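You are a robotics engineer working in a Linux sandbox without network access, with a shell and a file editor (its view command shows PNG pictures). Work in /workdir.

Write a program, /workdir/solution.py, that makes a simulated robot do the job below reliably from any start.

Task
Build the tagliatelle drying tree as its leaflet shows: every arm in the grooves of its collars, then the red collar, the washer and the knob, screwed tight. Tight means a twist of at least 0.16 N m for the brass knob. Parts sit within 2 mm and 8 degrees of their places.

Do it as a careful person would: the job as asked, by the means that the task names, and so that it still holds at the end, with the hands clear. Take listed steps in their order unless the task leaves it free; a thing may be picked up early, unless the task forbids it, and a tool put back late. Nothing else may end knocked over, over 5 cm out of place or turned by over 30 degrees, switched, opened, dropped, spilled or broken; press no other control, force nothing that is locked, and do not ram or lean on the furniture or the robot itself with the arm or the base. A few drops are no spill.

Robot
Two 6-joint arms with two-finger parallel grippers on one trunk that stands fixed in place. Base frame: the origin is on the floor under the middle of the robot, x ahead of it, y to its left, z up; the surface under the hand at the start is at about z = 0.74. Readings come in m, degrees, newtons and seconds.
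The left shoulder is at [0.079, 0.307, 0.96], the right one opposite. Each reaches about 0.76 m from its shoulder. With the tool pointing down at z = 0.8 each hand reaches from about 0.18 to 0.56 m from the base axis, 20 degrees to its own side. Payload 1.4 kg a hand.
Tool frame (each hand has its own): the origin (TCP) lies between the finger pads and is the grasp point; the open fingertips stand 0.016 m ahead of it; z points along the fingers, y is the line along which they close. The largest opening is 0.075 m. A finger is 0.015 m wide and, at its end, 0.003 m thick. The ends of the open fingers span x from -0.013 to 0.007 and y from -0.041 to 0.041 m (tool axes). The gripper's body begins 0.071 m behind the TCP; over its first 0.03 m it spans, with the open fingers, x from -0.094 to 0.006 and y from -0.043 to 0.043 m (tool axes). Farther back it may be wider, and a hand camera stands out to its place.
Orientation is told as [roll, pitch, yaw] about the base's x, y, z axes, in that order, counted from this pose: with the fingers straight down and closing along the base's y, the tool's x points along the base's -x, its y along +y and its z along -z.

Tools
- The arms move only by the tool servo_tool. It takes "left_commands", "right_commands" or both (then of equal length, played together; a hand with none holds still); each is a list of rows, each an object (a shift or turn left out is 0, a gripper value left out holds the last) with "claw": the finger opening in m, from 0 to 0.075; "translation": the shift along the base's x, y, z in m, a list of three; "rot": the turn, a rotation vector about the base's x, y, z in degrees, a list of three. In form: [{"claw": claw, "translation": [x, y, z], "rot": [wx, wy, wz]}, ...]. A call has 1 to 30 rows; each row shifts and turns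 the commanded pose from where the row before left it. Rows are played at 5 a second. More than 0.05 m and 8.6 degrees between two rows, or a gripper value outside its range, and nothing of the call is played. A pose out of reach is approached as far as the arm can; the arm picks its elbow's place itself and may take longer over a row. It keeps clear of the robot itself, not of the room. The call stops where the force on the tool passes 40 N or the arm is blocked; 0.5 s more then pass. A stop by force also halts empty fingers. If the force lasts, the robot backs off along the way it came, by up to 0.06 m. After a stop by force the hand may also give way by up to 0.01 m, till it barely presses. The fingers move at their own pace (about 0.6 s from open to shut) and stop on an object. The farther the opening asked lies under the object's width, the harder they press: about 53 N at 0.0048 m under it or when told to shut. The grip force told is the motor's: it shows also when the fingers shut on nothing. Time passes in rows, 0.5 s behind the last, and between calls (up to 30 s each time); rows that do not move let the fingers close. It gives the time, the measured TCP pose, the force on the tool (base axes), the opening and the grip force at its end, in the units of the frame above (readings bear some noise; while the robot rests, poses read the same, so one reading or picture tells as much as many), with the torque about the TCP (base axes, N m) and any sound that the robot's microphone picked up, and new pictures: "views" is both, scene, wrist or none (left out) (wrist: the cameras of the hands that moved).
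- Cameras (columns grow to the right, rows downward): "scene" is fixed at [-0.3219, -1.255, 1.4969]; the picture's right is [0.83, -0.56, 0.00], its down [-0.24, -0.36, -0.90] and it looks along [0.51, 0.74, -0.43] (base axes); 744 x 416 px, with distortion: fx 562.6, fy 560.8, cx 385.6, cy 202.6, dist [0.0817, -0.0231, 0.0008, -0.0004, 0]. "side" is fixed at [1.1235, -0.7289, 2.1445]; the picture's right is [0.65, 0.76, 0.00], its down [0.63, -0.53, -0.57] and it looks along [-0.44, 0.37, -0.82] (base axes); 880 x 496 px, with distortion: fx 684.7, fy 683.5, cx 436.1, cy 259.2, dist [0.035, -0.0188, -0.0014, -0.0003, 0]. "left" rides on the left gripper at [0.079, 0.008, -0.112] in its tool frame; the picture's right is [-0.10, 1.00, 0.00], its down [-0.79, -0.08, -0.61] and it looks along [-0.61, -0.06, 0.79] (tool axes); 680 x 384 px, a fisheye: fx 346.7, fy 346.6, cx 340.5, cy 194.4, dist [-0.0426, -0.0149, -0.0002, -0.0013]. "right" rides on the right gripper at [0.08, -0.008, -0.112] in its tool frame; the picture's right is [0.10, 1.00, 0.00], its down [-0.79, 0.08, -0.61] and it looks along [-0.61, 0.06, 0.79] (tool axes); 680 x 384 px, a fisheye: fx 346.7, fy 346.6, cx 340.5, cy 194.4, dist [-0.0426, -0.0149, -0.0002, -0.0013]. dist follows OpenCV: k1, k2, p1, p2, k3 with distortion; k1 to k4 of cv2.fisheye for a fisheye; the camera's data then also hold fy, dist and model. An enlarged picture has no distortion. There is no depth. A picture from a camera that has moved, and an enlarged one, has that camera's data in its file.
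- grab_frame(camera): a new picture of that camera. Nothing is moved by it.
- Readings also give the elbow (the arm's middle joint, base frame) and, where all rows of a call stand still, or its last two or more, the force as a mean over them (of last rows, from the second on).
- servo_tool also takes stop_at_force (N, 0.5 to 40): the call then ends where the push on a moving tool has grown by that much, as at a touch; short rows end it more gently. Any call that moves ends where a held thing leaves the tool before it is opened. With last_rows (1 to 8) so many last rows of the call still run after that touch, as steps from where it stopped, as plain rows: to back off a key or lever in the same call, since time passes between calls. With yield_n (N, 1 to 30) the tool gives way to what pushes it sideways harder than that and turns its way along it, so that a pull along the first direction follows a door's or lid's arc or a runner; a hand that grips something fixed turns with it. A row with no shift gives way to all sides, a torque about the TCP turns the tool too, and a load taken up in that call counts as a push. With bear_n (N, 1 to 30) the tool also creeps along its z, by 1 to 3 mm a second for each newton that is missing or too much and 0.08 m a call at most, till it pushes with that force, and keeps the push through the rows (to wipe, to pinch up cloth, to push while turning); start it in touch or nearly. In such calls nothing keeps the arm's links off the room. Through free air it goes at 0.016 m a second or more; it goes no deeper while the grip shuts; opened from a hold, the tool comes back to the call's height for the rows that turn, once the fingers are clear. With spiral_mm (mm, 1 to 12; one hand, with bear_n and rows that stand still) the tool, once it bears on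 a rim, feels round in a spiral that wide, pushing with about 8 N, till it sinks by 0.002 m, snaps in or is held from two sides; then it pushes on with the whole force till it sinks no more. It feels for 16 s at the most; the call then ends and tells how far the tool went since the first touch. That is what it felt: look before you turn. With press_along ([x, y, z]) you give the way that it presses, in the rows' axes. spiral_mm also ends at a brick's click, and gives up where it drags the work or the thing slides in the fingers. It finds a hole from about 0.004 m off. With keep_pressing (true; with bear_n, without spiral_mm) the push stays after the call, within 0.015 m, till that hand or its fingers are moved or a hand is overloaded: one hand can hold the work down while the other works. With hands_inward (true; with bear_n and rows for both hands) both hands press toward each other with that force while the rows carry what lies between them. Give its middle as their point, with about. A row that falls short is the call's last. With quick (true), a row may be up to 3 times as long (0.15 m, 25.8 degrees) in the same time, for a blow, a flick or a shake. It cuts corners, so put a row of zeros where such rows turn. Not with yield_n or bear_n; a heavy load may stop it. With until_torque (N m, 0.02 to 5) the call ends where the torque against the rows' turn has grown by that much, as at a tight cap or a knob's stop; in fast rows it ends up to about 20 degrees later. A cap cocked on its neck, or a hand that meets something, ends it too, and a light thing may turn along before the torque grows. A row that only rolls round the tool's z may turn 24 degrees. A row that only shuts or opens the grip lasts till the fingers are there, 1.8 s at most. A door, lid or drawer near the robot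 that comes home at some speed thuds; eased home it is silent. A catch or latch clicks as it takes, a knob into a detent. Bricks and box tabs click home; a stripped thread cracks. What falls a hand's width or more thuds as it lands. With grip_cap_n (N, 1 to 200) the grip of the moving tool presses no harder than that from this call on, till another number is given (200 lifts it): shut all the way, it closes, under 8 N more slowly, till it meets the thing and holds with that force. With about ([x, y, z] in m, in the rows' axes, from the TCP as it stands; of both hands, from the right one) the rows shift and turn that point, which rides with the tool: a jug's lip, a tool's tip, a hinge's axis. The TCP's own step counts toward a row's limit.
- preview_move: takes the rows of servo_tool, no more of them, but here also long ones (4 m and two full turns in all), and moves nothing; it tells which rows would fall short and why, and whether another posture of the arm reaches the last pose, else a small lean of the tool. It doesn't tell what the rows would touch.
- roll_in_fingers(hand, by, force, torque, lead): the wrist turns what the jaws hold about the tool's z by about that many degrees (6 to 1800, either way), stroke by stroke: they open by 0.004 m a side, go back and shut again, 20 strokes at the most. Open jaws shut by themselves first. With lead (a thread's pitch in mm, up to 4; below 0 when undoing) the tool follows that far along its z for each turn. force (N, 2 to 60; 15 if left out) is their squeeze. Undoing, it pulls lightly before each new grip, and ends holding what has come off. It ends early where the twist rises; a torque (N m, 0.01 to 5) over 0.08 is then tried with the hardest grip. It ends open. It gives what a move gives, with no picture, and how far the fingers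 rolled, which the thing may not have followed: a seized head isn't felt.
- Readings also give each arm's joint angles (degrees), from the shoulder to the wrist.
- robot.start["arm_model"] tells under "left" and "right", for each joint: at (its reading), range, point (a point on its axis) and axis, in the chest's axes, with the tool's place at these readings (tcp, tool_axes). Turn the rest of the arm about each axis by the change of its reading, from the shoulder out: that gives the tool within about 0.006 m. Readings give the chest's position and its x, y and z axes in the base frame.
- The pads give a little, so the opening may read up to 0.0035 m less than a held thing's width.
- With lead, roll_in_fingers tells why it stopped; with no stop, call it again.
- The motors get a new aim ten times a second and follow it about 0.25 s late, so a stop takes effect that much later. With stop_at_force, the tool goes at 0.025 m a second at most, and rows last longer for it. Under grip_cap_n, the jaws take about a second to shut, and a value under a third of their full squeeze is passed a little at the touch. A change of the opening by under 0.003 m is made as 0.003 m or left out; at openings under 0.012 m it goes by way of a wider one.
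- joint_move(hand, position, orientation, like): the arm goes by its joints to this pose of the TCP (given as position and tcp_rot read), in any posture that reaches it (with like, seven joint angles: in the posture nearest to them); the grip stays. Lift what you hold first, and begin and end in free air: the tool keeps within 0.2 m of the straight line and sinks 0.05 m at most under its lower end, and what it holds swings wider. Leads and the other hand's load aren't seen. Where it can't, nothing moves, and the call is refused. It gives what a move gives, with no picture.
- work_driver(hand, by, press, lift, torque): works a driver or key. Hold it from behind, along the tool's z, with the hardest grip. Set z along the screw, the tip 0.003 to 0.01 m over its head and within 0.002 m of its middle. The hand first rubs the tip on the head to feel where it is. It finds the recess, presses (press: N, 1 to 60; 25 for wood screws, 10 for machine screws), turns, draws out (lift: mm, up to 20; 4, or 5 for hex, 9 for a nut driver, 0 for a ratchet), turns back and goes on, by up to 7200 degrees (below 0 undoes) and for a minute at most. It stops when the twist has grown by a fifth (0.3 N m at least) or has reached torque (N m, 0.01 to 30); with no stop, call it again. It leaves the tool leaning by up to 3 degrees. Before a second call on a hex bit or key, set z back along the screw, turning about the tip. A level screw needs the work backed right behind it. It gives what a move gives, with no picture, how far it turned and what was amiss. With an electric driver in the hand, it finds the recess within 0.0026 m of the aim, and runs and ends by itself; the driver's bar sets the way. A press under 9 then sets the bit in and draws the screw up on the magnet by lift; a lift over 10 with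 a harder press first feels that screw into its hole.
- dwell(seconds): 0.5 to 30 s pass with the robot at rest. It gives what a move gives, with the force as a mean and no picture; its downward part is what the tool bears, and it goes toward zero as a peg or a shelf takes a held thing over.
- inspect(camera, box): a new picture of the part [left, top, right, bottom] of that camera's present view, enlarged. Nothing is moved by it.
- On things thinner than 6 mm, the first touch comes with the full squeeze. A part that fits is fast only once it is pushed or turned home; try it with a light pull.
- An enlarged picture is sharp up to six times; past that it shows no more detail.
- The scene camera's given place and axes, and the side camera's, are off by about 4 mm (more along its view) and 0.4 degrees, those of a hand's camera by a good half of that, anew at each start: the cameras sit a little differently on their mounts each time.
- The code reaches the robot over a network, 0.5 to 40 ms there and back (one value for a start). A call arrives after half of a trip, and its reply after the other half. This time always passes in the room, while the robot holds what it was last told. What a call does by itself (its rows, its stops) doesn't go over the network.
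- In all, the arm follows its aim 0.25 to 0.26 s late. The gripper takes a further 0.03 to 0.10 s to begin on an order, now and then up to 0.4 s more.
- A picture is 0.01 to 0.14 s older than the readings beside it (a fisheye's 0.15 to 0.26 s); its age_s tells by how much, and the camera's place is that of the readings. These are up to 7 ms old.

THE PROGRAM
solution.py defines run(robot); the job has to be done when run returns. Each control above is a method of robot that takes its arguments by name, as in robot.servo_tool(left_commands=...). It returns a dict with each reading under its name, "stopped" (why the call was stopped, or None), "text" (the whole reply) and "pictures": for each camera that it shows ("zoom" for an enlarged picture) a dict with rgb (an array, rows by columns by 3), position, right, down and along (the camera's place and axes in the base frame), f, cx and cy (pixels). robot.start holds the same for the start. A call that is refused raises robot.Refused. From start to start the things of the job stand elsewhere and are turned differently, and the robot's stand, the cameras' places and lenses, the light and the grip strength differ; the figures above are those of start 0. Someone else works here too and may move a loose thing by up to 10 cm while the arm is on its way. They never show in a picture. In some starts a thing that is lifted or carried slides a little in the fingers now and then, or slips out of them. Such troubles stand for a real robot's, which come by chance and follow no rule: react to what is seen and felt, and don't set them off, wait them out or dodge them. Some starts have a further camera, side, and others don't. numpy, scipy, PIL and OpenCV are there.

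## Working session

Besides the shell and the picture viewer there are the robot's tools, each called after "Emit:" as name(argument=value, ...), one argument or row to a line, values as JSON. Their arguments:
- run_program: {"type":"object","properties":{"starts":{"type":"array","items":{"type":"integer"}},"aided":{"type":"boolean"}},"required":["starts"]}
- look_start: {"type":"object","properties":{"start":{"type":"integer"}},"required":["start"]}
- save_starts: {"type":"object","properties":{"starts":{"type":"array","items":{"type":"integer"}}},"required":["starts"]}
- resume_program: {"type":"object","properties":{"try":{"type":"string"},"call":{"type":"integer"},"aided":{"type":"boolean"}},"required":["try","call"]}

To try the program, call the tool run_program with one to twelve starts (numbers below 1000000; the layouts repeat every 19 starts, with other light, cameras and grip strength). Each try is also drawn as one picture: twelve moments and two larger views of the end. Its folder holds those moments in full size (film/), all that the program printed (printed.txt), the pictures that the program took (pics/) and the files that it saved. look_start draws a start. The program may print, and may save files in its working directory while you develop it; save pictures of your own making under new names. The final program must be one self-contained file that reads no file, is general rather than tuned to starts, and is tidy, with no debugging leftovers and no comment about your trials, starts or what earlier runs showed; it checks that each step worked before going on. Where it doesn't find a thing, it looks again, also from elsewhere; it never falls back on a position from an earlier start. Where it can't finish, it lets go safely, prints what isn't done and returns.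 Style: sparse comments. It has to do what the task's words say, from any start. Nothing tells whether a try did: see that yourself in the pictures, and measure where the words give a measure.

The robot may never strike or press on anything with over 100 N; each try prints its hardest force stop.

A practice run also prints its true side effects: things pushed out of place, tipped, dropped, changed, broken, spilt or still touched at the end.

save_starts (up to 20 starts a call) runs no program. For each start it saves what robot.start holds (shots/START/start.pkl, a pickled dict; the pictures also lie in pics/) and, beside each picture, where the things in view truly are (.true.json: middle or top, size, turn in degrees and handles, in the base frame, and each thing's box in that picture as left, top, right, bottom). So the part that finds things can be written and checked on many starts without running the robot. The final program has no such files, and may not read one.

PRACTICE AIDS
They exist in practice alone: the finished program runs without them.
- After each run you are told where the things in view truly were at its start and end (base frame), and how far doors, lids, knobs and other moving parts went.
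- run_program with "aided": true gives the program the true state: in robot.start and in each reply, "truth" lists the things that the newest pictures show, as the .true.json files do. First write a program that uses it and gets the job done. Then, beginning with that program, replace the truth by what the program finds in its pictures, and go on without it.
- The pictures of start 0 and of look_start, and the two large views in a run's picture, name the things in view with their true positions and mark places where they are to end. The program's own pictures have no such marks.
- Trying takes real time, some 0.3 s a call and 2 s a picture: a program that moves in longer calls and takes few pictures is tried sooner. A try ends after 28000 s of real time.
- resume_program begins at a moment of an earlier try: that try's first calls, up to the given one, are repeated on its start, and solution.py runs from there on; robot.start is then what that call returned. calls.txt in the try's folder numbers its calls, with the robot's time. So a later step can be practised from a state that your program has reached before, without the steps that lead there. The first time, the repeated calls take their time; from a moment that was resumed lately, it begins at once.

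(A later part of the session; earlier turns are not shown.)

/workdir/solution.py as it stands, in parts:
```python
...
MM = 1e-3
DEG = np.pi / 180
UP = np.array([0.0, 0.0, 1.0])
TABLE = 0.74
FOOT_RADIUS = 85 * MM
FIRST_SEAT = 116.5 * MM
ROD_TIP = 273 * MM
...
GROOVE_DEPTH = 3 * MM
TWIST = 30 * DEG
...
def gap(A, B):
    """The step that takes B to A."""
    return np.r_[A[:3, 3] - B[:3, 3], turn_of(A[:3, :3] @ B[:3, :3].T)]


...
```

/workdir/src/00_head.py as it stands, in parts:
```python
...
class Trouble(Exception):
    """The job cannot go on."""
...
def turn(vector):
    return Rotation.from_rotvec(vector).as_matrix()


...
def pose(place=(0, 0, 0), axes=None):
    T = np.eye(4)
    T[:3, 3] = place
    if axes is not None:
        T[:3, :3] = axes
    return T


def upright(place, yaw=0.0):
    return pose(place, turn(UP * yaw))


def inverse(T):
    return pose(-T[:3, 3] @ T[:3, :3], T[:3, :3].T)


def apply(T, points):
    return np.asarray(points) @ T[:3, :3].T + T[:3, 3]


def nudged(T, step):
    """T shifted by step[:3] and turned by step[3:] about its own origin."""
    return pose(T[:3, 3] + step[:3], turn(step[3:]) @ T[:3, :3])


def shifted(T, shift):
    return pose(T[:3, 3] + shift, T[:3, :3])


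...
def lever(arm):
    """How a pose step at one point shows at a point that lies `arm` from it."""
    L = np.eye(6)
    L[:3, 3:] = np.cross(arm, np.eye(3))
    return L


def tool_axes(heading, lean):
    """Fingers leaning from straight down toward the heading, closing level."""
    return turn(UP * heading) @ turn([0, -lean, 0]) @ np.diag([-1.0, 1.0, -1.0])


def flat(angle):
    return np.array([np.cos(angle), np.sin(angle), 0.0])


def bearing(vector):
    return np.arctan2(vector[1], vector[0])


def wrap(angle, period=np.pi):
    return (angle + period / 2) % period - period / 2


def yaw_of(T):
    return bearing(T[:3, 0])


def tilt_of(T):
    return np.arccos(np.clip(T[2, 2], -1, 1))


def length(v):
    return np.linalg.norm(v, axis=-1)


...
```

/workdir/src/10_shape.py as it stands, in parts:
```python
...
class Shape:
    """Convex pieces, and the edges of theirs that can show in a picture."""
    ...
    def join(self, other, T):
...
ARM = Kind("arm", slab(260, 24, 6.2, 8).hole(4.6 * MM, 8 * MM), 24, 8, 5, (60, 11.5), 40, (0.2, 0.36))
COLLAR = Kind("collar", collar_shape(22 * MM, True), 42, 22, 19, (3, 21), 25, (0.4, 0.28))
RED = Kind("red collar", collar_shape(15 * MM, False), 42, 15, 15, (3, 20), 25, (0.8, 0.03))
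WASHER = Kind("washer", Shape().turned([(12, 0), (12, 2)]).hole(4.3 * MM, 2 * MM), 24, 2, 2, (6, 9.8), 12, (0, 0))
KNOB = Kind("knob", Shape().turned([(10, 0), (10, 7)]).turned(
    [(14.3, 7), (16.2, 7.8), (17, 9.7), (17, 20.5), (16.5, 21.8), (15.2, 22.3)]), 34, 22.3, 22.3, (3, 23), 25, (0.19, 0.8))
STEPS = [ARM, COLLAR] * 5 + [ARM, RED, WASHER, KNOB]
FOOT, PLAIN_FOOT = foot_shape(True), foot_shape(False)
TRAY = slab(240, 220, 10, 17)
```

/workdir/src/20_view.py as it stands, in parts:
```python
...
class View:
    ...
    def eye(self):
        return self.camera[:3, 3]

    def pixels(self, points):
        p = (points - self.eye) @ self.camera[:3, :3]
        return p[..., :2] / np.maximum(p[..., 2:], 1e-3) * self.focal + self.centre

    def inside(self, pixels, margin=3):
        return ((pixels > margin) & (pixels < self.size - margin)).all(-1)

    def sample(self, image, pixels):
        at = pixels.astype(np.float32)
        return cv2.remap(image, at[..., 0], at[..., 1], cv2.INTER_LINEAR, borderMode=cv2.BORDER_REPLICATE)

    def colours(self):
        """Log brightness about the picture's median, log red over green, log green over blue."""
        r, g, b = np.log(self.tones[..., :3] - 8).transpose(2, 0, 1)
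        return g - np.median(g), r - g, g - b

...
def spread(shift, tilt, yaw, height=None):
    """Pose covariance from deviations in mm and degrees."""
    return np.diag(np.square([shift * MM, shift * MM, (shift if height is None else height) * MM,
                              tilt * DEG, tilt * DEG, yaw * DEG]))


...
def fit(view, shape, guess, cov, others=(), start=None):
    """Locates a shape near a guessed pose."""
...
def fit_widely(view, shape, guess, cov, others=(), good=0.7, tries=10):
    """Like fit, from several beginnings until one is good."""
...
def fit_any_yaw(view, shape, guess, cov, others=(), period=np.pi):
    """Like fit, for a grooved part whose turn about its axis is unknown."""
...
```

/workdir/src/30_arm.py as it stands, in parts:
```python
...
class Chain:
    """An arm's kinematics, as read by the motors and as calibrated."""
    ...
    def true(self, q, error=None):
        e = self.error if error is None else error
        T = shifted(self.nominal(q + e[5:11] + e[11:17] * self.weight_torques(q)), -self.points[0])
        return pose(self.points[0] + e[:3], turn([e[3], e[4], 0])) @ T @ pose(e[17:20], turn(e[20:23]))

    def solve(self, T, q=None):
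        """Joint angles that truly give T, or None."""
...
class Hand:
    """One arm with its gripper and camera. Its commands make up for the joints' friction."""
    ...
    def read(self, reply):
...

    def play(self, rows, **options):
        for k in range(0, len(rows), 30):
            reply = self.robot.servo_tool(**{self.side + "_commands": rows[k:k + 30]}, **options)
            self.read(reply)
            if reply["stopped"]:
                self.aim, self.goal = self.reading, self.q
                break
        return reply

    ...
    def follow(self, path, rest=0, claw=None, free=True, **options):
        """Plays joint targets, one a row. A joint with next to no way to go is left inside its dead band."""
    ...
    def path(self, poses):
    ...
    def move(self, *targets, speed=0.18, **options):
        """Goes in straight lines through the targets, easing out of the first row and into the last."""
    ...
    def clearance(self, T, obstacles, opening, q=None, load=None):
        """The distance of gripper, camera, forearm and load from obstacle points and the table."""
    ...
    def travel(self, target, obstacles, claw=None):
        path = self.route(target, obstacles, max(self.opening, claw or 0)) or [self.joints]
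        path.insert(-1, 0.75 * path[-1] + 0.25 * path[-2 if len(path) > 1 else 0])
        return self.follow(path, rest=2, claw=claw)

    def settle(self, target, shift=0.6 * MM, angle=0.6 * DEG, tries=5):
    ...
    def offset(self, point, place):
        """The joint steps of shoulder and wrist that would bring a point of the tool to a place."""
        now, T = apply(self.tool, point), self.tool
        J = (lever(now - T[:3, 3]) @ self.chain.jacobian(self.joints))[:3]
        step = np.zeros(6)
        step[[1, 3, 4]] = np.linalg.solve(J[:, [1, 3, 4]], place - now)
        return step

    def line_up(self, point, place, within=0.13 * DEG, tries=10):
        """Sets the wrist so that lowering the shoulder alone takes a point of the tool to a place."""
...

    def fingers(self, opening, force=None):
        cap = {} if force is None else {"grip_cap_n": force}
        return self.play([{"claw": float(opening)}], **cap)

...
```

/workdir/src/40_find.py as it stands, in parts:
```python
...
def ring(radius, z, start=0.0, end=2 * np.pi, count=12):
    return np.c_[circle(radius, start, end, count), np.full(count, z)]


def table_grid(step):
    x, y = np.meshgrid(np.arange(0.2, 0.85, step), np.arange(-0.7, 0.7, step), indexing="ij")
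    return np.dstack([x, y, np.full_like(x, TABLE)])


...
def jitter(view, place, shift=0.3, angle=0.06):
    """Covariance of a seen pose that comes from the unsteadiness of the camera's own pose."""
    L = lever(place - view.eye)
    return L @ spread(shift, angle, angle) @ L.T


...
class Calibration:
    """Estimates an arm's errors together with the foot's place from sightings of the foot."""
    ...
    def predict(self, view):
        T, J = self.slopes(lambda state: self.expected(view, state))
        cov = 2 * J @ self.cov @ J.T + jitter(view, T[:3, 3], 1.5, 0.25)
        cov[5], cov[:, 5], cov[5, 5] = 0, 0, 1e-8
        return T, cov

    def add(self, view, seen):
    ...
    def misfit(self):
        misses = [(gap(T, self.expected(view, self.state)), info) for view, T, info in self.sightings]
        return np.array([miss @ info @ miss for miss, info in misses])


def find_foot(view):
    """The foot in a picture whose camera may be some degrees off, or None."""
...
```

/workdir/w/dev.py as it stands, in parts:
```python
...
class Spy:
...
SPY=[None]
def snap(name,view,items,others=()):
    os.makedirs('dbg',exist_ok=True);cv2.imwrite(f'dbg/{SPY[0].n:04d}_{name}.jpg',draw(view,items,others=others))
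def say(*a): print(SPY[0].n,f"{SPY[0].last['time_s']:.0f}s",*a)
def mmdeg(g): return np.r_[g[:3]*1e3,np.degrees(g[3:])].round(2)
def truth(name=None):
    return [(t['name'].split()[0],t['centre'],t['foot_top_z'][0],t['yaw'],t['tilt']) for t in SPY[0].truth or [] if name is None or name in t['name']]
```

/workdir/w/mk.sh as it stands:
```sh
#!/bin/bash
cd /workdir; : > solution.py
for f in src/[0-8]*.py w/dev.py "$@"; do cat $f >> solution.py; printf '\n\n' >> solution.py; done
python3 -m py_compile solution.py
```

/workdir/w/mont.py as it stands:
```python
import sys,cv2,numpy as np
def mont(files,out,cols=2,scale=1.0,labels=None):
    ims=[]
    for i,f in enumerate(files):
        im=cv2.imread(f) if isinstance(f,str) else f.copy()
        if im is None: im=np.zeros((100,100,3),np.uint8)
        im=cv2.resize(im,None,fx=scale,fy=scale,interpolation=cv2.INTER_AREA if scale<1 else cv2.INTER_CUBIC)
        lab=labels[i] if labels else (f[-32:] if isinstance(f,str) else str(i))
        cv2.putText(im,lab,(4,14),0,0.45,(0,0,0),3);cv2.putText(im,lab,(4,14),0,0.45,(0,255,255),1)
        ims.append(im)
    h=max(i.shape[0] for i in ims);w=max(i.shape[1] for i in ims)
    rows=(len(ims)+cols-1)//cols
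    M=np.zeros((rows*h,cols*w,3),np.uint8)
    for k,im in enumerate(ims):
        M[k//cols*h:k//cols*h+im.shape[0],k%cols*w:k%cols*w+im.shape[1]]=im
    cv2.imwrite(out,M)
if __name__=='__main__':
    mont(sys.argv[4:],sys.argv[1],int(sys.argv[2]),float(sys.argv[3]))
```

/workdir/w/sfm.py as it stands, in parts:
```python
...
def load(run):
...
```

```bash
cd /workdir; cat > src/50_tree.py <<'E'
# ---------------------------------------------------------------- the tree

class Tree:
    """The foot and the parts on it. Levels count the parts from the bottom."""

    def __init__(self, place):
        self.place, self.yaw, self.yaws = place, 0.0, []

    @property
    def level(self):
        return len(self.yaws)

    @property
    def tip(self):
        return self.place + UP * ROD_TIP

    @staticmethod
    def height(level):
        return FIRST_SEAT + sum(kind.rise for kind in STEPS[:level])

    @property
    def seat(self):
        return self.place + UP * self.height(self.level)

    def parts(self, foot=None):
        foot = pose(self.place) if foot is None else foot
        return [(kind, foot @ upright(UP * self.height(level), yaw))
                for level, (kind, yaw) in enumerate(zip(STEPS, self.yaws))]

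    def wanted(self):
        """The turn at which the next part drops into its groove, leaning toward the leaflet's angle."""
        if not self.yaws:
            return self.yaw
        groove = self.yaws[-1] + TWIST * (STEPS[self.level] is ARM)
        return groove + np.clip(wrap(self.yaw + TWIST * (self.level // 2) - groove), -0.4 * DEG, 0.4 * DEG)

    def shapes(self):
        return [(PLAIN_FOOT, pose(self.place))] + [(kind.shape, T) for kind, T in self.parts()]

    def cloud(self):
        return np.vstack([FOOT_CLOUD + self.place] + [apply(T, kind.cloud) for kind, T in self.parts()])

    def sight(self, view, others=(), shift=1.5):
        """Fits the trunk; the arms only count as things in the way."""
        trunk = Shape().join(PLAIN_FOOT, np.eye(4))
        for kind, T in self.parts(np.eye(4)):
            if kind is not ARM:
                trunk.join(kind.shape, T)
        arms = [(ARM.shape, T) for kind, T in self.parts() if kind is ARM]
        cov = jitter(view, self.place, shift, 0.15) + spread(shift / 2, 0.02, 0.01, 0.2)
        cov[5], cov[:, 5], cov[5, 5] = 0, 0, 1e-8
        return fit(view, trunk, pose(self.place), cov, [*arms, *others])
E
sed -i 's/^TRAY = slab(240, 220, 10, 17)/TRAY = slab(240, 220, 10, 17)\nFOOT_CLOUD, TRAY_CLOUD = FOOT.cloud(7 * MM), TRAY.cloud()/' src/10_shape.py
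cat > src/60_job.py <<'E'
# ---------------------------------------------------------------- the job

def around(place, radius, low, high):
    return place + np.vstack([ring(radius, low), ring(radius, high)])


def grip_pose(kind, place, heading, lean, back=0.0, up=0.0):
    return pose(apply(upright(place, heading), kind.grip + [-back, 0, up]), tool_axes(heading, lean))


def heading_of(tool):
    return bearing(tool[:3, 1]) - np.pi / 2


def backed_off(tool, back=15 * MM, up=35 * MM):
    return shifted(tool, UP * up - flat(heading_of(tool)) * back)


class Job:
    def __init__(self, robot):
        self.left, self.right = Hand(robot, "left"), Hand(robot, "right")
        self.tree = None
        self.loose = {self.left: [], self.right: []}
        self.tray = np.zeros((0, 3))

    def obstacles(self, without=None):
        clouds = [apply(T, kind.cloud) for parts in self.loose.values() for kind, T in parts
                  if without is None or length(T[:2, 3] - without[:2, 3]) > 15 * MM]
        return np.vstack([self.tree.cloud(), self.tray, *clouds])

    def park(self, hand, claw=0.075):
        side = np.sign(hand.shoulder[1])
        hand.travel(pose([0.37, side * 0.36, 0.99], tool_axes(-side * 5 * DEG, 5 * DEG)), self.obstacles(), claw)

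    # ------------------------------------------------------------ getting ready

    def calibrate(self, hand):
        side = np.sign(hand.shoulder[1])
        fingers = []

        def look():
            view = hand.look()
            (shape, tool), view.blockers = view.blockers[0], []
            seen = fit(view, shape, tool, spread(3, 0.25, 0.25))
            if seen.support > 0.45:
                fingers.append(gap(inverse(seen.T) @ view.camera, mount))
                hand.mount = nudged(mount, np.median(fingers, 0))
            view.camera, view.blockers = tool @ hand.mount, [(shape, tool)]
            return view

        mount = hand.mount
        for heading, lean in ((30, 27), (10, 35), (50, 20), (30, 45)):
            hand.move(pose([0.3, side * 0.17, 1.0], tool_axes(-side * heading * DEG, lean * DEG)), rest=3, claw=0.075)
            view = look()
            seen = find_foot(view)
            if seen:
                break
        else:
            raise Trouble("the foot of the tree was not found")
        calibration = Calibration(hand, seen.T[:3, 3])
        calibration.add(view, seen)
        views = [view]
        for swing, back, height, lean in ((0, 150, 190, 20), (35, 110, 160, 35), (-35, 110, 160, 35), (0, 180, 110, 25),
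                                          (-30, 70, 240, 35), (0, 50, 290, 40), (30, 70, 240, 35), (0, 80, 160, 50)):
            place = calibration.foot[:3, 3]
            heading = hand.radial(place) + swing * DEG
            poses = (pose(place + (UP * height - flat(heading) * more) * MM, tool_axes(heading, lean * DEG))
                     for more in range(back, 400, 20))
            target = next(filter(hand.reaches, poses), None)
            if target is None:
                continue
            hand.travel(target, FOOT_CLOUD + place)
            view = look()
            seen = fit_widely(view, PLAIN_FOOT, *calibration.predict(view))
            seen = seen if seen.support > 0.55 else find_foot(view)
            if seen:
                snap('cal', view, [(PLAIN_FOOT, seen.T)])  # dev
                calibration.add(view, seen)
                views.append(view)
        if len(calibration.sightings) < 5:
            raise Trouble(f"the {hand.side} arm could not be calibrated on the foot")
        for view in views:
            view.move_to(hand.chain.true(view.joints), hand.mount)
        say('calibrated', hand.side, calibration.foot[:2, 3] * 1e3, calibration.misfit(), '\n   fingers', np.std(fingers, 0)[:3] * 1e3, np.median(fingers, 0)[:3] * 1e3, 'wrist', np.degrees(hand.chain.error[8:11]), 'tool', hand.chain.error[17:20] * 1e3)  # dev
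        return calibration.foot[:3, 3], views

    def better_place(self, views):
        """A free place for the foot at which both hands reach the rod's tip with room to turn."""
        grid, here = table_grid(5 * MM), self.tree.place
        free = length(grid - here) < FOOT_RADIUS + 8 * MM
        for view in views:
            _, red, _ = view.colours()
            at = view.pixels(grid)
            free |= (view.sample(red, at) < -0.09) & view.inside(at)
        free = cv2.medianBlur(free.astype(np.uint8), 5)
        room = cv2.distanceTransform(free, cv2.DIST_L2, 5) * 5 * MM
        cell = lambda points: tuple(np.moveaxis(np.rint((points - grid[0, 0]) / (5 * MM)).astype(int)[..., :2], -1, 0))
        passable = np.all([room[cell(here + (grid - here) * t)] > FOOT_RADIUS + 6 * MM * t for t in (0.3, 0.6, 1)], 0)
        beyond = sum(np.maximum(length((grid - hand.shoulder)[..., :2]) - reach, 0)
                     for hand, reach in ((self.right, 0.525), (self.left, 0.57)))
        cost = length(grid - here) + 5 * beyond + 2 * np.maximum(0.115 - room, 0)
        cost[~passable] = np.inf
        cost[cell(here)] = 5 * beyond[cell(here)] - 0.06
        cv2.imwrite('dbg/room.png', np.dstack([free * 255, passable * 255, room * 1500]).clip(0, 255).astype(np.uint8))  # dev
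        return grid[np.unravel_index(cost.argmin(), cost.shape)]

    def slide_foot(self, goal):
        hand, tree = self.right, self.tree
        heading = hand.radial(tree.place) + 10 * DEG
        grip = pose(tree.place + UP * 50 * MM + flat(heading) * 5 * MM, tool_axes(heading, 53 * DEG))
        hand.travel(backed_off(grip, 50 * MM, 25 * MM), self.obstacles(), 0.075)
        self.find_tree(hand)
        grip = pose(tree.place + UP * 50 * MM + flat(heading) * 5 * MM, grip[:3, :3])
        hand.move(backed_off(grip, 0, 8 * MM), grip, speed=0.05, rest=2)
        hand.fingers(0, 200)
        say('foot grip', hand.opening, mmdeg(gap(hand.tool, grip)))  # dev
        end, push = shifted(grip, goal - tree.place), np.zeros(3)
        for _ in range(4):
            miss = (end - hand.tool)[:3, 3] * [1, 1, 0]
            if length(miss) < 8 * MM or hand.opening < 0.02:
                break
            start = grip if not push.any() else shifted(end, push - miss)
            push = push + miss * (1 if push.any() else 12 * MM / length(miss))
            step = gap(shifted(end, push), start)
            count = int(length(step[:3]) / (6 * MM)) + 1
            hand.follow(hand.path([nudged(start, step * (k + 1) / count) for k in range(count)]), rest=2, free=False)
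            say('drag', mmdeg(gap(hand.tool, end)), hand.force, hand.opening)  # dev
        hand.relax()
        tree.place = tree.place + (hand.tool - grip)[:3, 3] * [1, 1, 0]
        hand.fingers(0.075)
        hand.move(backed_off(hand.tool, 0, 10 * MM), backed_off(hand.tool, 70 * MM, 50 * MM), speed=0.08, rest=2)
        self.find_tree(hand, 6)

    def find_tree(self, hand, shift=2):
        view = hand.look()
        seen = self.tree.sight(view, shift=shift)
        snap('tree', view, [(PLAIN_FOOT, seen.T)])  # dev
        say(f'tree {seen.support:.2f}', (seen.T[:3, 3] - self.tree.place) * 1e3, truth('foot'))  # dev
        if seen.support < 0.5:
            raise Trouble("the tree is not where it was")
        self.tree.place = np.r_[seen.T[:2, 3], TABLE]

    def find_groove(self, hand):
        tree, yaws = self.tree, []
        for swing in (-25, 25, 0, -45, 45):
            heading = hand.radial(tree.place) + swing * DEG
            target = pose(tree.seat + UP * 55 * MM - flat(heading) * 45 * MM, tool_axes(heading, 25 * DEG))
            if not hand.reaches(target):
                continue
            hand.travel(target, self.obstacles())
            view = hand.look(around(tree.seat, 32 * MM, -25 * MM, 12 * MM))
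            seen = fit_any_yaw(view, FOOT, tree.sight(view).T, jitter(view, tree.place, 0.5, 0.05) + spread(0.1, 0.02, 3))
            snap('groove', view, [(FOOT, seen.T)])  # dev
            say(f'groove {seen.support:.2f}', wrap(yaw_of(seen.T)) / DEG, truth('foot'))  # dev
            yaw = yaw_of(seen.T)
            close = [wrap(other - yaw) for other in yaws if abs(wrap(other - yaw)) < 2 * DEG]
            if close:
                tree.yaw = yaw + np.mean(close + [0])
                return
            yaws.append(yaw)
        raise Trouble("the groove of the foot could not be made out")

    def get_ready(self):
        left, right = self.left, self.right
        left.move(pose([0.3, 0.4, 0.99], tool_axes(0, 10 * DEG)))
        place, views = self.calibrate(right)
        self.tree = Tree(place)
        goal = self.better_place(views)
        say('foot to', goal, 'from', place)  # dev
        if length(goal - place) > 10 * MM:
            self.slide_foot(goal)
        self.park(right)
        place, _ = self.calibrate(left)
        left.chain.error[:3] += self.tree.place - place
        self.find_groove(left)

    # ------------------------------------------------------------ picking

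    def plan_grasp(self, hand, kind, T):
        """The tool pose and opening that leave most room and least turning on the rod."""
        tree, place, obstacles = self.tree, T[:3, 3], self.obstacles(T)
        radial, ahead = hand.radial(place), hand.radial(tree.place)
        headings = radial + np.arange(-90, 91, 10) * DEG
        changes = [(0, 0, 0.022), (0, 0, 0.01), (5 * MM, 0, 0.01), (5 * MM, 4 * MM, 0.01), (0, 7 * MM, 0.01)]
        if kind is ARM:
            headings, changes = [radial + wrap(yaw_of(T) - radial)], [(0, 0, 0.018), (0, 0, 0.01)]
        options = []
        for heading, lean, (rank, change) in product(headings, (42, 46, 50, 36), enumerate(changes)):
            cost = abs(lean - 42) / 10 + rank / 2 + abs(heading - radial) / 2
            if kind in (COLLAR, RED):
                cost += max(abs(wrap(heading + tree.wanted() - yaw_of(T) - ahead)) - 25 * DEG, 0) * 4
            options.append((cost, heading, lean * DEG, *change))
        best = (np.inf, None, None)
        for cost, heading, lean, back, up, spare in sorted(options):
            if cost >= best[0]:
                break
            tool = grip_pose(kind, place, heading, lean, back, up)
            on_top = grip_pose(kind, tree.tip + UP * 20 * MM, ahead, lean, back, up)
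            if not all(map(hand.reaches, (tool, backed_off(tool), on_top))):
                continue
            q, opening = hand.chain.solve(tool), kind.width + spare
            room = min(hand.clearance(backed_off(tool, 0, rise), obstacles, opening, q) for rise in (0, 0.015, 0.03))
            cost += 600 * max(4 * MM - room, 0) + 1200 * max(1 * MM - room, 0)
            if cost < best[0]:
                best = (cost, tool, opening)
                note = (cost, (heading - radial) / DEG, lean / DEG, back, up, opening, room * 1e3)  # dev
        say('grasp', np.array(note))  # dev
        return best[1:]

    def feel_load(self, hand, view, loose=1.0):
        """Measures how the held part sits in the fingers."""
        kind, held = hand.load
        tool = hand.tool
        T, frame = tool @ held, np.kron(np.eye(2), turn(UP * heading_of(tool)))
        L = lever(T[:3, 3] - tool[:3, 3]) @ frame
        sigma = np.r_[np.array([1.5, 0.5, 1.5]) * MM, np.array([1, 2, 0.7 if kind is ARM else 2]) * DEG] * loose
        seen = fit_widely(view, kind.shape, T, L @ np.diag(sigma ** 2) @ L.T, good=0.6, tries=4)
        say(f'load {seen.support:.2f}', mmdeg(frame.T @ gap(seen.T, T)), f'tilt {tilt_of(seen.T) / DEG:.1f} open {hand.opening:.4f}')  # dev
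        if seen.support > 0.4:
            hand.load = (kind, inverse(tool) @ seen.T)
        return seen

    def look_at_load(self, hand, *points):
        kind, held = hand.load
        return hand.look(np.vstack([apply(hand.tool @ held, kind.cloud * 1.25), *points]))

    def pick(self, hand, kind, T):
        tool, opening = self.plan_grasp(hand, kind, T)
        if tool is None:
            return False
        hand.travel(backed_off(tool), self.obstacles(), opening)
        view = hand.look(apply(T, kind.cloud * 1.5))
        seen = fit_widely(view, kind.shape, T, spread(3, 0.5, 3, 2), good=0.6, tries=4)
        snap('close', view, [(kind.shape, seen.T)])  # dev
        say(f'close {seen.support:.2f}', mmdeg(gap(seen.T, T)))  # dev
        if seen.support < 0.4:
            return False
        twist = wrap(yaw_of(seen.T) - yaw_of(T)) * (kind is ARM)
        tool = upright(seen.T[:3, 3], twist) @ shifted(tool, -T[:3, 3])
        hand.move(backed_off(tool, 0, 18 * MM), tool, speed=0.04, rest=2)
        hand.settle(tool, 1 * MM, 1 * DEG, 3)
        hand.fingers(0, kind.squeeze)
        say('gripped', hand.opening, mmdeg(gap(hand.tool, tool)))  # dev
        if abs(hand.opening - kind.width) > 4 * MM:
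            hand.fingers(opening)
            hand.move(backed_off(tool, 0, 30 * MM), speed=0.08)
            return False
        held = inverse(hand.tool) @ seen.T
        held[1, 3] = 0
        hand.load = (kind, held)
        self.loose[hand] = [(other, S) for other, S in self.loose[hand] if length(S[:2, 3] - T[:2, 3]) > 15 * MM]
        hand.move(backed_off(tool, 0, 25 * MM), speed=0.06, rest=2)
        view = self.look_at_load(hand)
        seen = self.feel_load(hand, view, 1.5)
        snap('load', view, [(kind.shape, seen.T)])  # dev
        return True

    # ------------------------------------------------------------ stacking

    def holding(self, hand, place, yaw):
        return upright(place, yaw) @ inverse(hand.load[1])

    def nearest_yaw(self, hand, place, wanted, swing=np.pi):
        """The turn of the held part nearest to the wanted one that the hand can give it at a place."""
        middle = yaw_of(hand.tool @ hand.load[1]) - heading_of(hand.tool) + hand.radial(place)
        for away in np.linspace(np.clip(wrap(wanted - middle), -swing, swing), 0, 19):
            if hand.reaches(self.holding(hand, place, middle + away)):
                return middle + away
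        raise Trouble(f"the {hand.side} hand cannot reach the rod")

    def thread(self, hand):
        """Lines the held part's hole up over the rod's tip and lowers it by the shoulder alone."""
        tree, kind = self.tree, hand.load[0]
        yaw = self.nearest_yaw(hand, tree.tip + UP * 20 * MM, tree.wanted(), 20 * DEG)
        hand.travel(self.holding(hand, tree.tip + UP * 20 * MM, yaw), self.obstacles())
        tip = tree.tip
        for attempt in range(4):
            q = hand.path([self.holding(hand, tip - UP * 2 * MM, yaw)])[0]
            reach = length((tip - hand.shoulder)[:2])
            hand.follow([q - [0, 16 * MM / reach, 0, 0, 0, 0]], rest=2)
            for _ in range(4):
                view = self.look_at_load(hand, around(tip, 30 * MM, -0.17, 0))
                part = self.feel_load(hand, view)
                trunk = tree.sight(view, [(kind.shape, part.T)])
                tip = apply(trunk.T, UP * ROD_TIP)
                snap('hover', view, [(kind.shape, part.T), (PLAIN_FOOT, trunk.T)])  # dev
                step = hand.offset(hand.load[1][:3, 3], tip)
                say(f'rod {trunk.support:.2f}', (tip - tree.tip) * 1e3, 'step', np.degrees(step))  # dev
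                if np.abs(step[3:]).max() < 0.18 * DEG:
                    break
                hand.line_up(hand.load[1][:3, 3], tip)
            hand.lower_shoulder(step[1] + 7 * MM / reach)
            view = self.look_at_load(hand, around(tip, 30 * MM, -0.17, 0))
            part = self.feel_load(hand, view)
            trunk = tree.sight(view, [(kind.shape, part.T)])
            snap('threaded', view, [(kind.shape, part.T), (PLAIN_FOOT, trunk.T)])  # dev
            miss = part.T[:3, 3] - apply(trunk.T, UP * ROD_TIP)
            say('threaded?', miss * 1e3, hand.force)  # dev
            if miss[2] < -3 * MM and length(miss[:2]) < 3 * MM:
                return True
            hand.lower_shoulder(-20 * MM / reach)
        return False

    def glide(self, hand, *stations, speed=0.05):
        """Takes the held part along and round the rod, through pairs of height and yaw."""
        T = hand.tool @ hand.load[1]
        now, poses = np.array([T[2, 3], stations[0][1] - wrap(stations[0][1] - yaw_of(T), 2 * np.pi)]), []
        for station in np.array(stations):
            count = int(length((station - now) * [1, 0.1]) / (0.2 * speed)) + 1
            poses += [self.holding(hand, [*self.tree.place[:2], z], yaw) for z, yaw in np.linspace(now, station, count + 1)[1:]]
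            now = station
        hand.follow(hand.path(poses), rest=2, free=False)
        say('glide', mmdeg(gap(hand.tool @ hand.load[1], poses[-1] @ hand.load[1])), hand.force)  # dev

    def lower(self, hand):
        """Turns the held part toward its groove, lowers it and lets go. Returns its expected pose."""
        tree, kind = self.tree, hand.load[0]
        seat, wanted = tree.seat, tree.wanted()
        T = hand.tool @ hand.load[1]
        lean = np.arccos(-hand.load[1][2, 2])
        lowest = tree.tip[2] - (hand.tool - T)[2, 3] - 64 * MM / np.cos(lean) if kind is not ARM and lean < 55 * DEG else 0
        pause = np.r_[seat[:2], max(seat[2] + 10 * MM, lowest)]
        yaw = self.nearest_yaw(hand, pause, wanted)
        self.glide(hand, (pause[2], yaw - wrap(yaw - yaw_of(T), 2 * np.pi)), (pause[2], yaw))
        fits = abs(wrap(yaw - wanted)) < 0.1 * DEG
        if fits:
            view = self.look_at_load(hand, around(seat, 60 * MM, -30 * MM, 0))
            part = self.feel_load(hand, view)
            yaw += self.yaw_bias(view, [(kind.shape, part.T)])
            self.twist_to(hand, yaw)
        self.glide(hand, (max(seat[2] + GROOVE_DEPTH * (not fits), lowest), yaw), speed=0.025)
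        return self.let_go(hand)

    def yaw_bias(self, view, others):
        """How much the top arm seems turned, in this view, from what is known of it."""
        arms = [T for kind, T in self.tree.parts() if kind is ARM]
        if not arms:
            return 0.0
        others = [(shape, T) for shape, T in self.tree.shapes() + others if not np.allclose(T, arms[-1])]
        seen = fit(view, ARM.shape, arms[-1], spread(1.5, 0.5, 1.5), others)
        snap('bias', view, [(ARM.shape, seen.T), others[-1]])  # dev
        say(f'bias {seen.support:.2f} {seen.count}', mmdeg(gap(seen.T, arms[-1])))  # dev
        return gap(seen.T, arms[-1])[5] * (seen.support > 0.4)

    def twist_to(self, hand, yaw):
        for _ in range(4):
            T = hand.tool @ hand.load[1]
            if abs(wrap(yaw - yaw_of(T))) < 0.4 * DEG:
                break
            self.glide(hand, (T[2, 3], yaw))

    def let_go(self, hand):
        kind, T = hand.load[0], hand.tool @ hand.load[1]
        hand.relax()
        hand.fingers(kind.width + 0.02)
        hand.load = None
        hand.move(backed_off(hand.tool, 20 * MM, 20 * MM), speed=0.08, rest=2)
        return upright(self.tree.seat, yaw_of(T))

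    def inspect_top(self, hand, kind, T):
        """The newest part's height above its seat and its turn."""
        tree = self.tree
        view = hand.look(around(tree.seat, 0.08 if kind is ARM else 0.05, -0.04, 0.035))
        trunk = tree.sight(view, [(kind.shape, T)])
        guess = trunk.T @ shifted(T, UP * 1.5 * MM - tree.place)
        others = [(shape, trunk.T @ shifted(S, -tree.place)) for shape, S in tree.shapes()]
        seen = fit_widely(view, kind.shape, guess, spread(0.4, 0.7, 2.5, 2), others, good=0.6, tries=4)
        snap('top', view, [(kind.shape, seen.T), (PLAIN_FOOT, trunk.T)])  # dev
        above = (inverse(trunk.T) @ seen.T)[2, 3] - tree.height(tree.level)
        yaw = yaw_of(seen.T) - self.yaw_bias(view, [(kind.shape, seen.T)])
        say(f'top {seen.support:.2f} trunk {trunk.support:.2f} above {above * 1e3:.2f} yaw {wrap(yaw) / DEG:.1f} wanted {wrap(tree.wanted()) / DEG:.1f}', mmdeg(gap(seen.T, guess)), [t for t in truth() if t[2] > .8])  # dev
        return above, yaw
E
python3 - <<'E'
p='/workdir/src/30_arm.py';s=open(p).read()
s=s.replace('''    def play(self''','''    def reaches(self, T):
        return self.chain.solve(shifted(T, flat(self.radial(T[:3, 3])) * 8 * MM)) is not None

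    def play(self''')
s=s.replace('''    def fingers(self''','''    def lower_shoulder(self, angle):
        self.follow([self.joints + [0, angle * k / 6, 0, 0, 0, 0] for k in range(1, 7)], rest=2, free=False)

    def relax(self):
        self.follow([self.joints], rest=1, free=False)

    def fingers(self''')
open(p,'w').write(s)
p='/workdir/src/20_view.py';s=open(p).read()
s=s.replace('''    def pixels(self''','''    def move_to(self, tool, mount):
        self.camera, self.blockers = tool @ mount, [(self.blockers[0][0], tool)]

    def pixels(self''')
open(p,'w').write(s)
E
cat >> w/dev.py <<'E'
def checkpoint(job,name):
    rs=[h.robot for h in(job.left,job.right)]
    for h in(job.left,job.right): h.robot=None
    d=dict(job.__dict__);
    def strip(h): 
        x={k:v for k,v in h.__dict__.items() if k not in('chain','lens')};x['chain']=h.chain.__dict__;x['lens']={k:v for k,v in h.lens.items() if k!='rgb'}
        x['load']=h.load and (h.load[0].name,h.load[1]);return x
    d['left'],d['right']=strip(job.left),strip(job.right);d['tree']=job.tree.__dict__
    d['loose']={h.side:[(k.name,T) for k,T in v] for h,v in job.loose.items()}
    pickle.dump((SPY[0].n,d),open(f'cp_{name}.pkl','wb'));say('checkpoint',name)
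    job.left.robot,job.right.robot=rs
def restore(robot,path):
    n,d=pickle.load(open(path,'rb'));SPY[0].n=n;K={k.name:k for k in STEPS}
    job=Job.__new__(Job);job.__dict__.update(d)
    for s in('left','right'):
        h=Hand.__new__(Hand);h.__dict__.update(d[s]);h.chain=Chain.__new__(Chain);h.chain.__dict__.update(d[s]['chain']);h.robot=robot
        h.load=h.load and (K[h.load[0]],h.load[1]);setattr(job,s,h)
    job.tree=Tree.__new__(Tree);job.tree.__dict__.update(d['tree'])
    job.loose={getattr(job,s):[(K[k],T) for k,T in v] for s,v in d['loose'].items()}
    return job
E
cat > w/x3.py <<'E'
def truth_parts(job,hand):
    job.park(hand);v=hand.look();snap('survey',v,[])
    K={'drying arm':ARM,'grooved collar':COLLAR,'red top collar':RED,'wide washer':WASHER,'brass knob':KNOB};out=[]
    r=SPY[0].grab_frame(camera=hand.side)
    for t in SPY[0].truth:
        if t['name'] in K and t['foot_top_z'][0]<.8:
            k=K[t['name']];T=upright([*t['centre'][:2],t['foot_top_z'][0]],(t['yaw']-15*(k is COLLAR))*DEG)
            if (k is ARM)!=(hand.side=='left'): continue
            T[:2,3]+=job.off
            f=fit_widely(v,k.shape,T,spread(5,.3,2,1.5));say(k.name,f'{f.support:.2f}',mmdeg(gap(f.T,T)));out.append((k,f.T))
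    job.loose[hand]=out
def step(job):
    kind=STEPS[job.tree.level];hand=job.left if kind is ARM else job.right
    truth_parts(job,hand)
    T=min((T for k,T in job.loose[hand] if k is kind),key=lambda T:length(T[:3,3]-job.tree.place))
    assert job.pick(hand,kind,T)
    checkpoint(job,f'picked{job.tree.level}')
    assert job.thread(hand)
    T=job.lower(hand)
    above,yaw=job.inspect_top(hand,kind,T)
    job.tree.yaws.append(yaw);job.park(hand)
    checkpoint(job,f'done{job.tree.level}')
def run(robot):
    robot=SPY[0]=Spy(robot)
    try:
        job=Job(robot);job.get_ready()
        job.off=job.tree.place[:2]-truth('foot')[0][1][:2]
        checkpoint(job,'ready')
        for _ in range(2): step(job)
    finally: pickle.dump(robot.log,open('log.pkl','wb'))
E
w/mk.sh w/x3.py
```

```text
(no output)
```

Emit:
run_program(
  starts=[5],
  aided=true,
)

```text
start 5: the program ran to its end; ended at 211 s after 135 calls; force stops 0; side effects: none; picture: runs/013_start5/film.png
truly, at the start (base frame, m): marble tree foot middle [0.586, 0.01, 0.876], turned -64.0 degrees; drying arm middle [0.533, 0.423, 0.761], turned 1.0 degrees; drying arm middle [0.534, 0.375, 0.761], turned 1.0 degrees; drying arm middle [0.535, 0.327, 0.761], turned 1.0 degrees; drying arm middle [0.535, 0.279, 0.761], turned 1.0 degrees; drying arm middle [0.536, 0.231, 0.761], turned 1.0 degrees; drying arm middle [0.537, 0.183, 0.761], turned 1.0 degrees; grooved collar middle [0.687, -0.223, 0.751], turned -176.0 degrees; grooved collar middle [0.682, -0.315, 0.751], turned -136.0 degrees; grooved collar middle [0.515, -0.167, 0.756], turned -110.0 degrees; grooved collar middle [0.515, -0.235, 0.756], turned -15.0 degrees; grooved collar middle [0.432, -0.185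, 0.756], turned -176.0 degrees; red top collar middle [0.587, -0.167, 0.752], turned -70.0 degrees; wide washer middle [0.443, -0.235, 0.755], turned -90.0 degrees; brass knob middle [0.423, -0.279, 0.756], turned 170.0 degrees; collar tray middle [0.515, -0.235, 0.748], turned -90.0 degrees
truly, at the end (base frame, m): marble tree foot middle [0.495, -0.02, 0.876], turned -38.0 degrees; drying arm middle [0.533, 0.423, 0.761], turned 1.0 degrees; drying arm middle [0.534, 0.375, 0.761], turned 1.0 degrees; drying arm middle [0.535, 0.327, 0.761], turned 1.0 degrees; drying arm middle [0.535, 0.279, 0.761], turned 1.0 degrees; drying arm middle [0.536, 0.231, 0.761], turned 1.0 degrees; drying arm middle [0.495, -0.019, 0.862], turned -38.0 degrees; grooved collar middle [0.687, -0.223, 0.751], turned -176.0 degrees; grooved collar middle [0.682, -0.315, 0.751], turned -136.0 degrees; grooved collar middle [0.495, -0.02, 0.877], turned 34.0 degrees; grooved collar middle [0.515, -0.235, 0.756], turned -15.0 degrees; grooved collar middle [0.432, -0.185, 0.756], turned -177.0 degrees; red top collar middle [0.587, -0.167, 0.752], turned -70.0 degrees; wide washer middle [0.443, -0.235, 0.755], turned -90.0 degrees; brass knob middle [0.423, -0.279, 0.756], turned 169.0 degrees; drying arm tray middle [0.535, 0.303, 0.748], turned -89.0 degrees
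1.3  0.4  1. ]
87 147s glide [ 0.01 -0.67 -0.1  -0.03 -0.19 -0.11] [1.7 0.3 2.6]
88 147s load 0.55 [ 0.28 -0.    0.19 -0.16 -0.27  0.05] tilt 0.4 open 0.0231
89 149s glide [ 0.86  0.17  2.27 -0.1  -0.4   0.09] [-0.6  0.3  2.9]
93 152s top 0.70 trunk 0.78 above -1.70 yaw -37.2 wanted -37.9 [ 0.56 -0.05 -3.2   0.18  0.1   0.53] [('drying', [0.495, -0.019, 0.862], 0.858, -38.0, 0)]
94 158s checkpoint done1
97 159s collar 0.80 [ 1.35 -2.7  -0.06 -0.06 -0.01  0.5 ]
97 159s collar 0.80 [ 2.25 -2.52  0.43 -0.01  0.06  0.23]
97 159s collar 0.78 [ 0.64 -2.74 -0.86 -0.07  0.09 -0.67]
97 159s collar 0.78 [ 0.81 -2.42 -0.2  -0.09  0.03  0.06]
97 159s collar 0.78 [ 0.66 -2.62 -0.75 -0.14  0.02  0.24]
97 159s red collar 0.92 [-0.11 -4.3  -0.27 -0.   -0.01  0.07]
97 159s washer 0.74 [ 0.55 -2.49 -0.62 -0.01  0.   -0.  ]
97 159s knob 0.90 [ 1.34 -1.8  -1.31 -0.   -0.01 -0.11]
97 159s grasp [  0.44 -50.    42.     0.     0.     0.06   9.43]
99 164s close 0.73 [ 0.48  1.52 -2.7  -0.24 -0.06  0.65]
104 172s gripped 0.0408 [ 0.4   0.01  1.27  0.01 -0.03 -0.17]
106 173s load 0.67 [ 0.68 -0.08  1.97 -0.2  -0.15  0.25] tilt 0.6 open 0.0408
106 173s checkpoint picked1
109 181s load 0.82 [ 0.51 -0.01 -0.19  0.03 -0.04 -0.1 ] tilt 1.3 open 0.0408
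109 181s rod 0.94 [-0.67  1.33  0.02] step [ 0.    1.34  0.   -0.05 -0.67  0.  ]
120 193s load 0.83 [ 0.08 -0.01 -0.04 -0.   -0.01 -0.06] tilt 1.0 open 0.0408
120 193s rod 0.92 [-0.99  0.04 -0.07] step [ 0.    1.18  0.   -0.46  0.41  0.  ]
123 195s load 0.82 [ 0.01  0.    0.02  0.03 -0.02  0.14] tilt 1.3 open 0.0408
123 195s rod 0.91 [-0.96 -0.61  0.25] step [0.   1.11 0.   0.09 0.24 0.  ]
125 196s load 0.83 [ 0.    0.02  0.   -0.02  0.   -0.18] tilt 1.2 open 0.0408
125 196s rod 0.92 [-0.54 -0.68 -0.02] step [ 0.    1.18  0.   -0.08  0.06  0.  ]
127 198s load 0.83 [ 0.02 -0.02 -0.02  0.01  0.    0.13] tilt 1.0 open 0.0408
127 198s threaded? [-0.02  0.31 -7.31] [-2.9 -1.1  0.5]
128 202s glide [-0.83  1.19 -1.41 -0.16 -0.26  0.02] [-1.6 -1.2  2.8]
129 202s load 0.78 [ 0.17 -0.03  0.04 -0.04 -0.69 -0.25] tilt 0.8 open 0.0408
129 202s bias 0.81 261 [ 3.38  3.9  -4.74  1.46 -0.76 -0.41]
130 203s glide [ 1.07  0.99  1.02  0.05 -0.25  0.01] [-6.4 -2.3 -0.4]
134 206s bias 0.76 205 [ 1.03  1.34 -2.67 -0.39  0.44 -0.68]
134 206s top 0.58 trunk 0.92 above 2.31 yaw -36.0 wanted -37.6 [ 0.36 -0.03  0.81 -0.37  0.15  1.38] [('drying', [0.495, -0.019, 0.862], 0.858, -38.0, 0), ('grooved', [0.495, -0.02, 0.877], 0.866, 34.0, 0)]
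135 211s checkpoint done2
```

```bash
cd /workdir; head -60 runs/013_start5/printed.txt; ls runs/013_start5/dbg; python3 w/mont.py w/m1.png 4 0.55 $(ls runs/013_start5/dbg/*.jpg | grep -v -e cal -e survey | sed -n '3,18p')
```

```text
19 31s calibrated right [582.83  19.51] [5563.02   34.56   50.79   38.62   19.02    3.22   43.51   15.5     5.03] 
   fingers [0.04 0.17 0.06] [-4.35  1.94  4.32] wrist [5.68 1.15 0.17] tool [-1.03  0.56  0.43]
19 31s foot to [ 0.5  -0.    0.74] from [0.58 0.02 0.74]
21 36s tree 0.93 [-1.68  0.25 -1.52] [('marble', [0.586, 0.01, 0.876], 0.74, -64.0, 0)]
23 40s foot grip 0.0462 [12.83 -4.22 15.49 -3.01 -6.17  0.04]
24 45s drag [16.66 -8.21 16.17 -3.25 -8.7   0.07] [10.9  3.  -8.9] 0.0456
25 47s drag [ 5.48 -7.21 15.85 -3.62 -9.05 -1.2 ] [11.   2.5 -8.3] 0.0456
26 49s drag [ 1.75 -4.39 15.17 -4.44 -9.12 -2.3 ] [10.3  1.9 -9.1] 0.0456
30 53s tree 0.87 [-6.53  2.36  0.  ] [('marble', [0.495, -0.02, 0.877], 0.74, -38.0, 0)]
49 88s calibrated left [497.12 -13.9 ] [2229.44   55.09    9.23    2.27    2.61    5.94    5.98    0.65    5.07] 
   fingers [0.21 0.17 0.19] [-0.49  3.46 -1.43] wrist [-3.57  2.46  0.04] tool [-0.66  0.02  0.07]
51 95s groove 0.70 -37.869687147281404 [('marble', [0.495, -0.02, 0.877], 0.74, -38.0, 0)]
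53 101s groove 0.68 -37.84710016628888 [('marble', [0.495, -0.02, 0.877], 0.74, -38.0, 0)]
53 101s checkpoint ready
56 106s arm 0.90 [-1.65  3.78  0.18  0.16  0.    0.48]
56 106s arm 0.91 [-2.13  3.5   0.96  0.01  0.11  0.51]
56 106s arm 0.92 [-2.03  3.61  0.38 -0.1   0.08  0.46]
56 106s arm 0.85 [-0.46  3.37 -0.85 -0.24  0.05  0.48]
56 106s arm 0.77 [-0.3   3.49 -1.24 -0.19  0.11  0.34]
56 106s arm 0.77 [-0.48  4.09 -0.92 -0.12  0.21  0.29]
56 106s grasp [ 0.12 13.68 42.    0.    0.    0.04  7.77]
58 111s close 0.81 [ 0.26 -2.52 -0.67 -0.23  0.01  0.04]
63 118s gripped 0.0231 [-1.29  1.16 -1.83  0.35  0.22 -0.17]
65 119s load 0.69 [ 0.43  0.74 -0.46  1.07 -0.03  0.38] tilt 0.6 open 0.0231
65 119s checkpoint picked0
68 126s load 0.65 [ 0.18 -0.14 -0.02  0.27  0.01 -0.09] tilt 1.7 open 0.0231
68 126s rod 0.74 [ 0.84 -1.14  0.96] step [ 0.    1.75  0.   -0.48 -0.23  0.  ]
72 129s load 0.65 [ 0.04 -0.03 -0.01 -0.14 -0.   -0.02] tilt 2.0 open 0.0231
72 129s rod 0.75 [ 0.27  0.76 -0.  ] step [0.   1.66 0.   0.35 0.41 0.  ]
77 134s load 0.66 [ 0.05 -0.01 -0.02  0.1  -0.   -0.02] tilt 1.8 open 0.0231
77 134s rod 0.77 [ 0.43  1.34 -0.42] step [0.   1.66 0.   0.2  0.05 0.  ]
81 137s load 0.66 [ 0.   -0.01  0.    0.    0.01 -0.03] tilt 1.7 open 0.0231
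81 137s rod 0.75 [1.43 0.09 1.04] step [ 0.    1.65  0.   -0.31 -0.11  0.  ]
86 143s load 0.66 [-0.14 -0.01  0.04  0.03  0.02 -0.01] tilt 0.3 open 0.0231
86 143s threaded? [ 0.22 -1.32 -5.96] [-1.3  0.4  1. ]
87 147s glide [ 0.01 -0.67 -0.1  -0.03 -0.19 -0.11] [1.7 0.3 2.6]
88 147s load 0.55 [ 0.28 -0.    0.19 -0.16 -0.27  0.05] tilt 0.4 open 0.0231
89 149s glide [ 0.86  0.17  2.27 -0.1  -0.4   0.09] [-0.6  0.3  2.9]
93 152s top 0.70 trunk 0.78 above -1.70 yaw -37.2 wanted -37.9 [ 0.56 -0.05 -3.2   0.18  0.1   0.53] [('drying', [0.495, -0.019, 0.862], 0.858, -38.0, 0)]
94 158s checkpoint done1
97 159s collar 0.80 [ 1.35 -2.7  -0.06 -0.06 -0.01  0.5 ]
97 159s collar 0.80 [ 2.25 -2.52  0.43 -0.01  0.06  0.23]
97 159s collar 0.78 [ 0.64 -2.74 -0.86 -0.07  0.09 -0.67]
97 159s collar 0.78 [ 0.81 -2.42 -0.2  -0.09  0.03  0.06]
97 159s collar 0.78 [ 0.66 -2.62 -0.75 -0.14  0.02  0.24]
97 159s red collar 0.92 [-0.11 -4.3  -0.27 -0.   -0.01  0.07]
97 159s washer 0.74 [ 0.55 -2.49 -0.62 -0.01  0.   -0.  ]
97 159s knob 0.90 [ 1.34 -1.8  -1.31 -0.   -0.01 -0.11]
97 159s grasp [  0.44 -50.    42.     0.     0.     0.06   9.43]
99 164s close 0.73 [ 0.48  1.52 -2.7  -0.24 -0.06  0.65]
104 172s gripped 0.0408 [ 0.4   0.01  1.27  0.01 -0.03 -0.17]
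106 173s load 0.67 [ 0.68 -0.08  1.97 -0.2  -0.15  0.25] tilt 0.6 open 0.0408
106 173s checkpoint picked1
109 181s load 0.82 [ 0.51 -0.01 -0.19  0.03 -0.04 -0.1 ] tilt 1.3 open 0.0408
109 181s rod 0.94 [-0.67  1.33  0.02] step [ 0.    1.34  0.   -0.05 -0.67  0.  ]
120 193s load 0.83 [ 0.08 -0.01 -0.04 -0.   -0.01 -0.06] tilt 1.0 open 0.0408
120 193s rod 0.92 [-0.99  0.04 -0.07] step [ 0.    1.18  0.   -0.46  0.41  0.  ]
123 195s load 0.82 [ 0.01  0.    0.02  0.03 -0.02  0.14] tilt 1.3 open 0.0408
123 195s rod 0.91 [-0.96 -0.61  0.25] step [0.   1.11 0.   0.09 0.24 0.  ]
125 196s load 0.83 [ 0.    0.02  0.   -0.02  0.   -0.18] tilt 1.2 open 0.0408
0005_cal.jpg
0007_cal.jpg
0009_cal.jpg
0011_cal.jpg
0013_cal.jpg
0015_cal.jpg
0017_cal.jpg
0019_cal.jpg
0021_tree.jpg
0030_tree.jpg
0035_cal.jpg
0037_cal.jpg
0039_cal.jpg
0041_cal.jpg
0043_cal.jpg
0045_cal.jpg
0047_cal.jpg
0049_cal.jpg
0051_groove.jpg
0053_groove.jpg
0055_survey.jpg
0058_close.jpg
0065_load.jpg
0068_hover.jpg
0072_hover.jpg
0077_hover.jpg
0081_hover.jpg
0086_threaded.jpg
0093_top.jpg
0096_survey.jpg
0099_close.jpg
0106_load.jpg
0109_hover.jpg
0120_hover.jpg
0123_hover.jpg
0125_hover.jpg
0127_threaded.jpg
0129_bias.jpg
0134_bias.jpg
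0134_top.jpg
room.png
```

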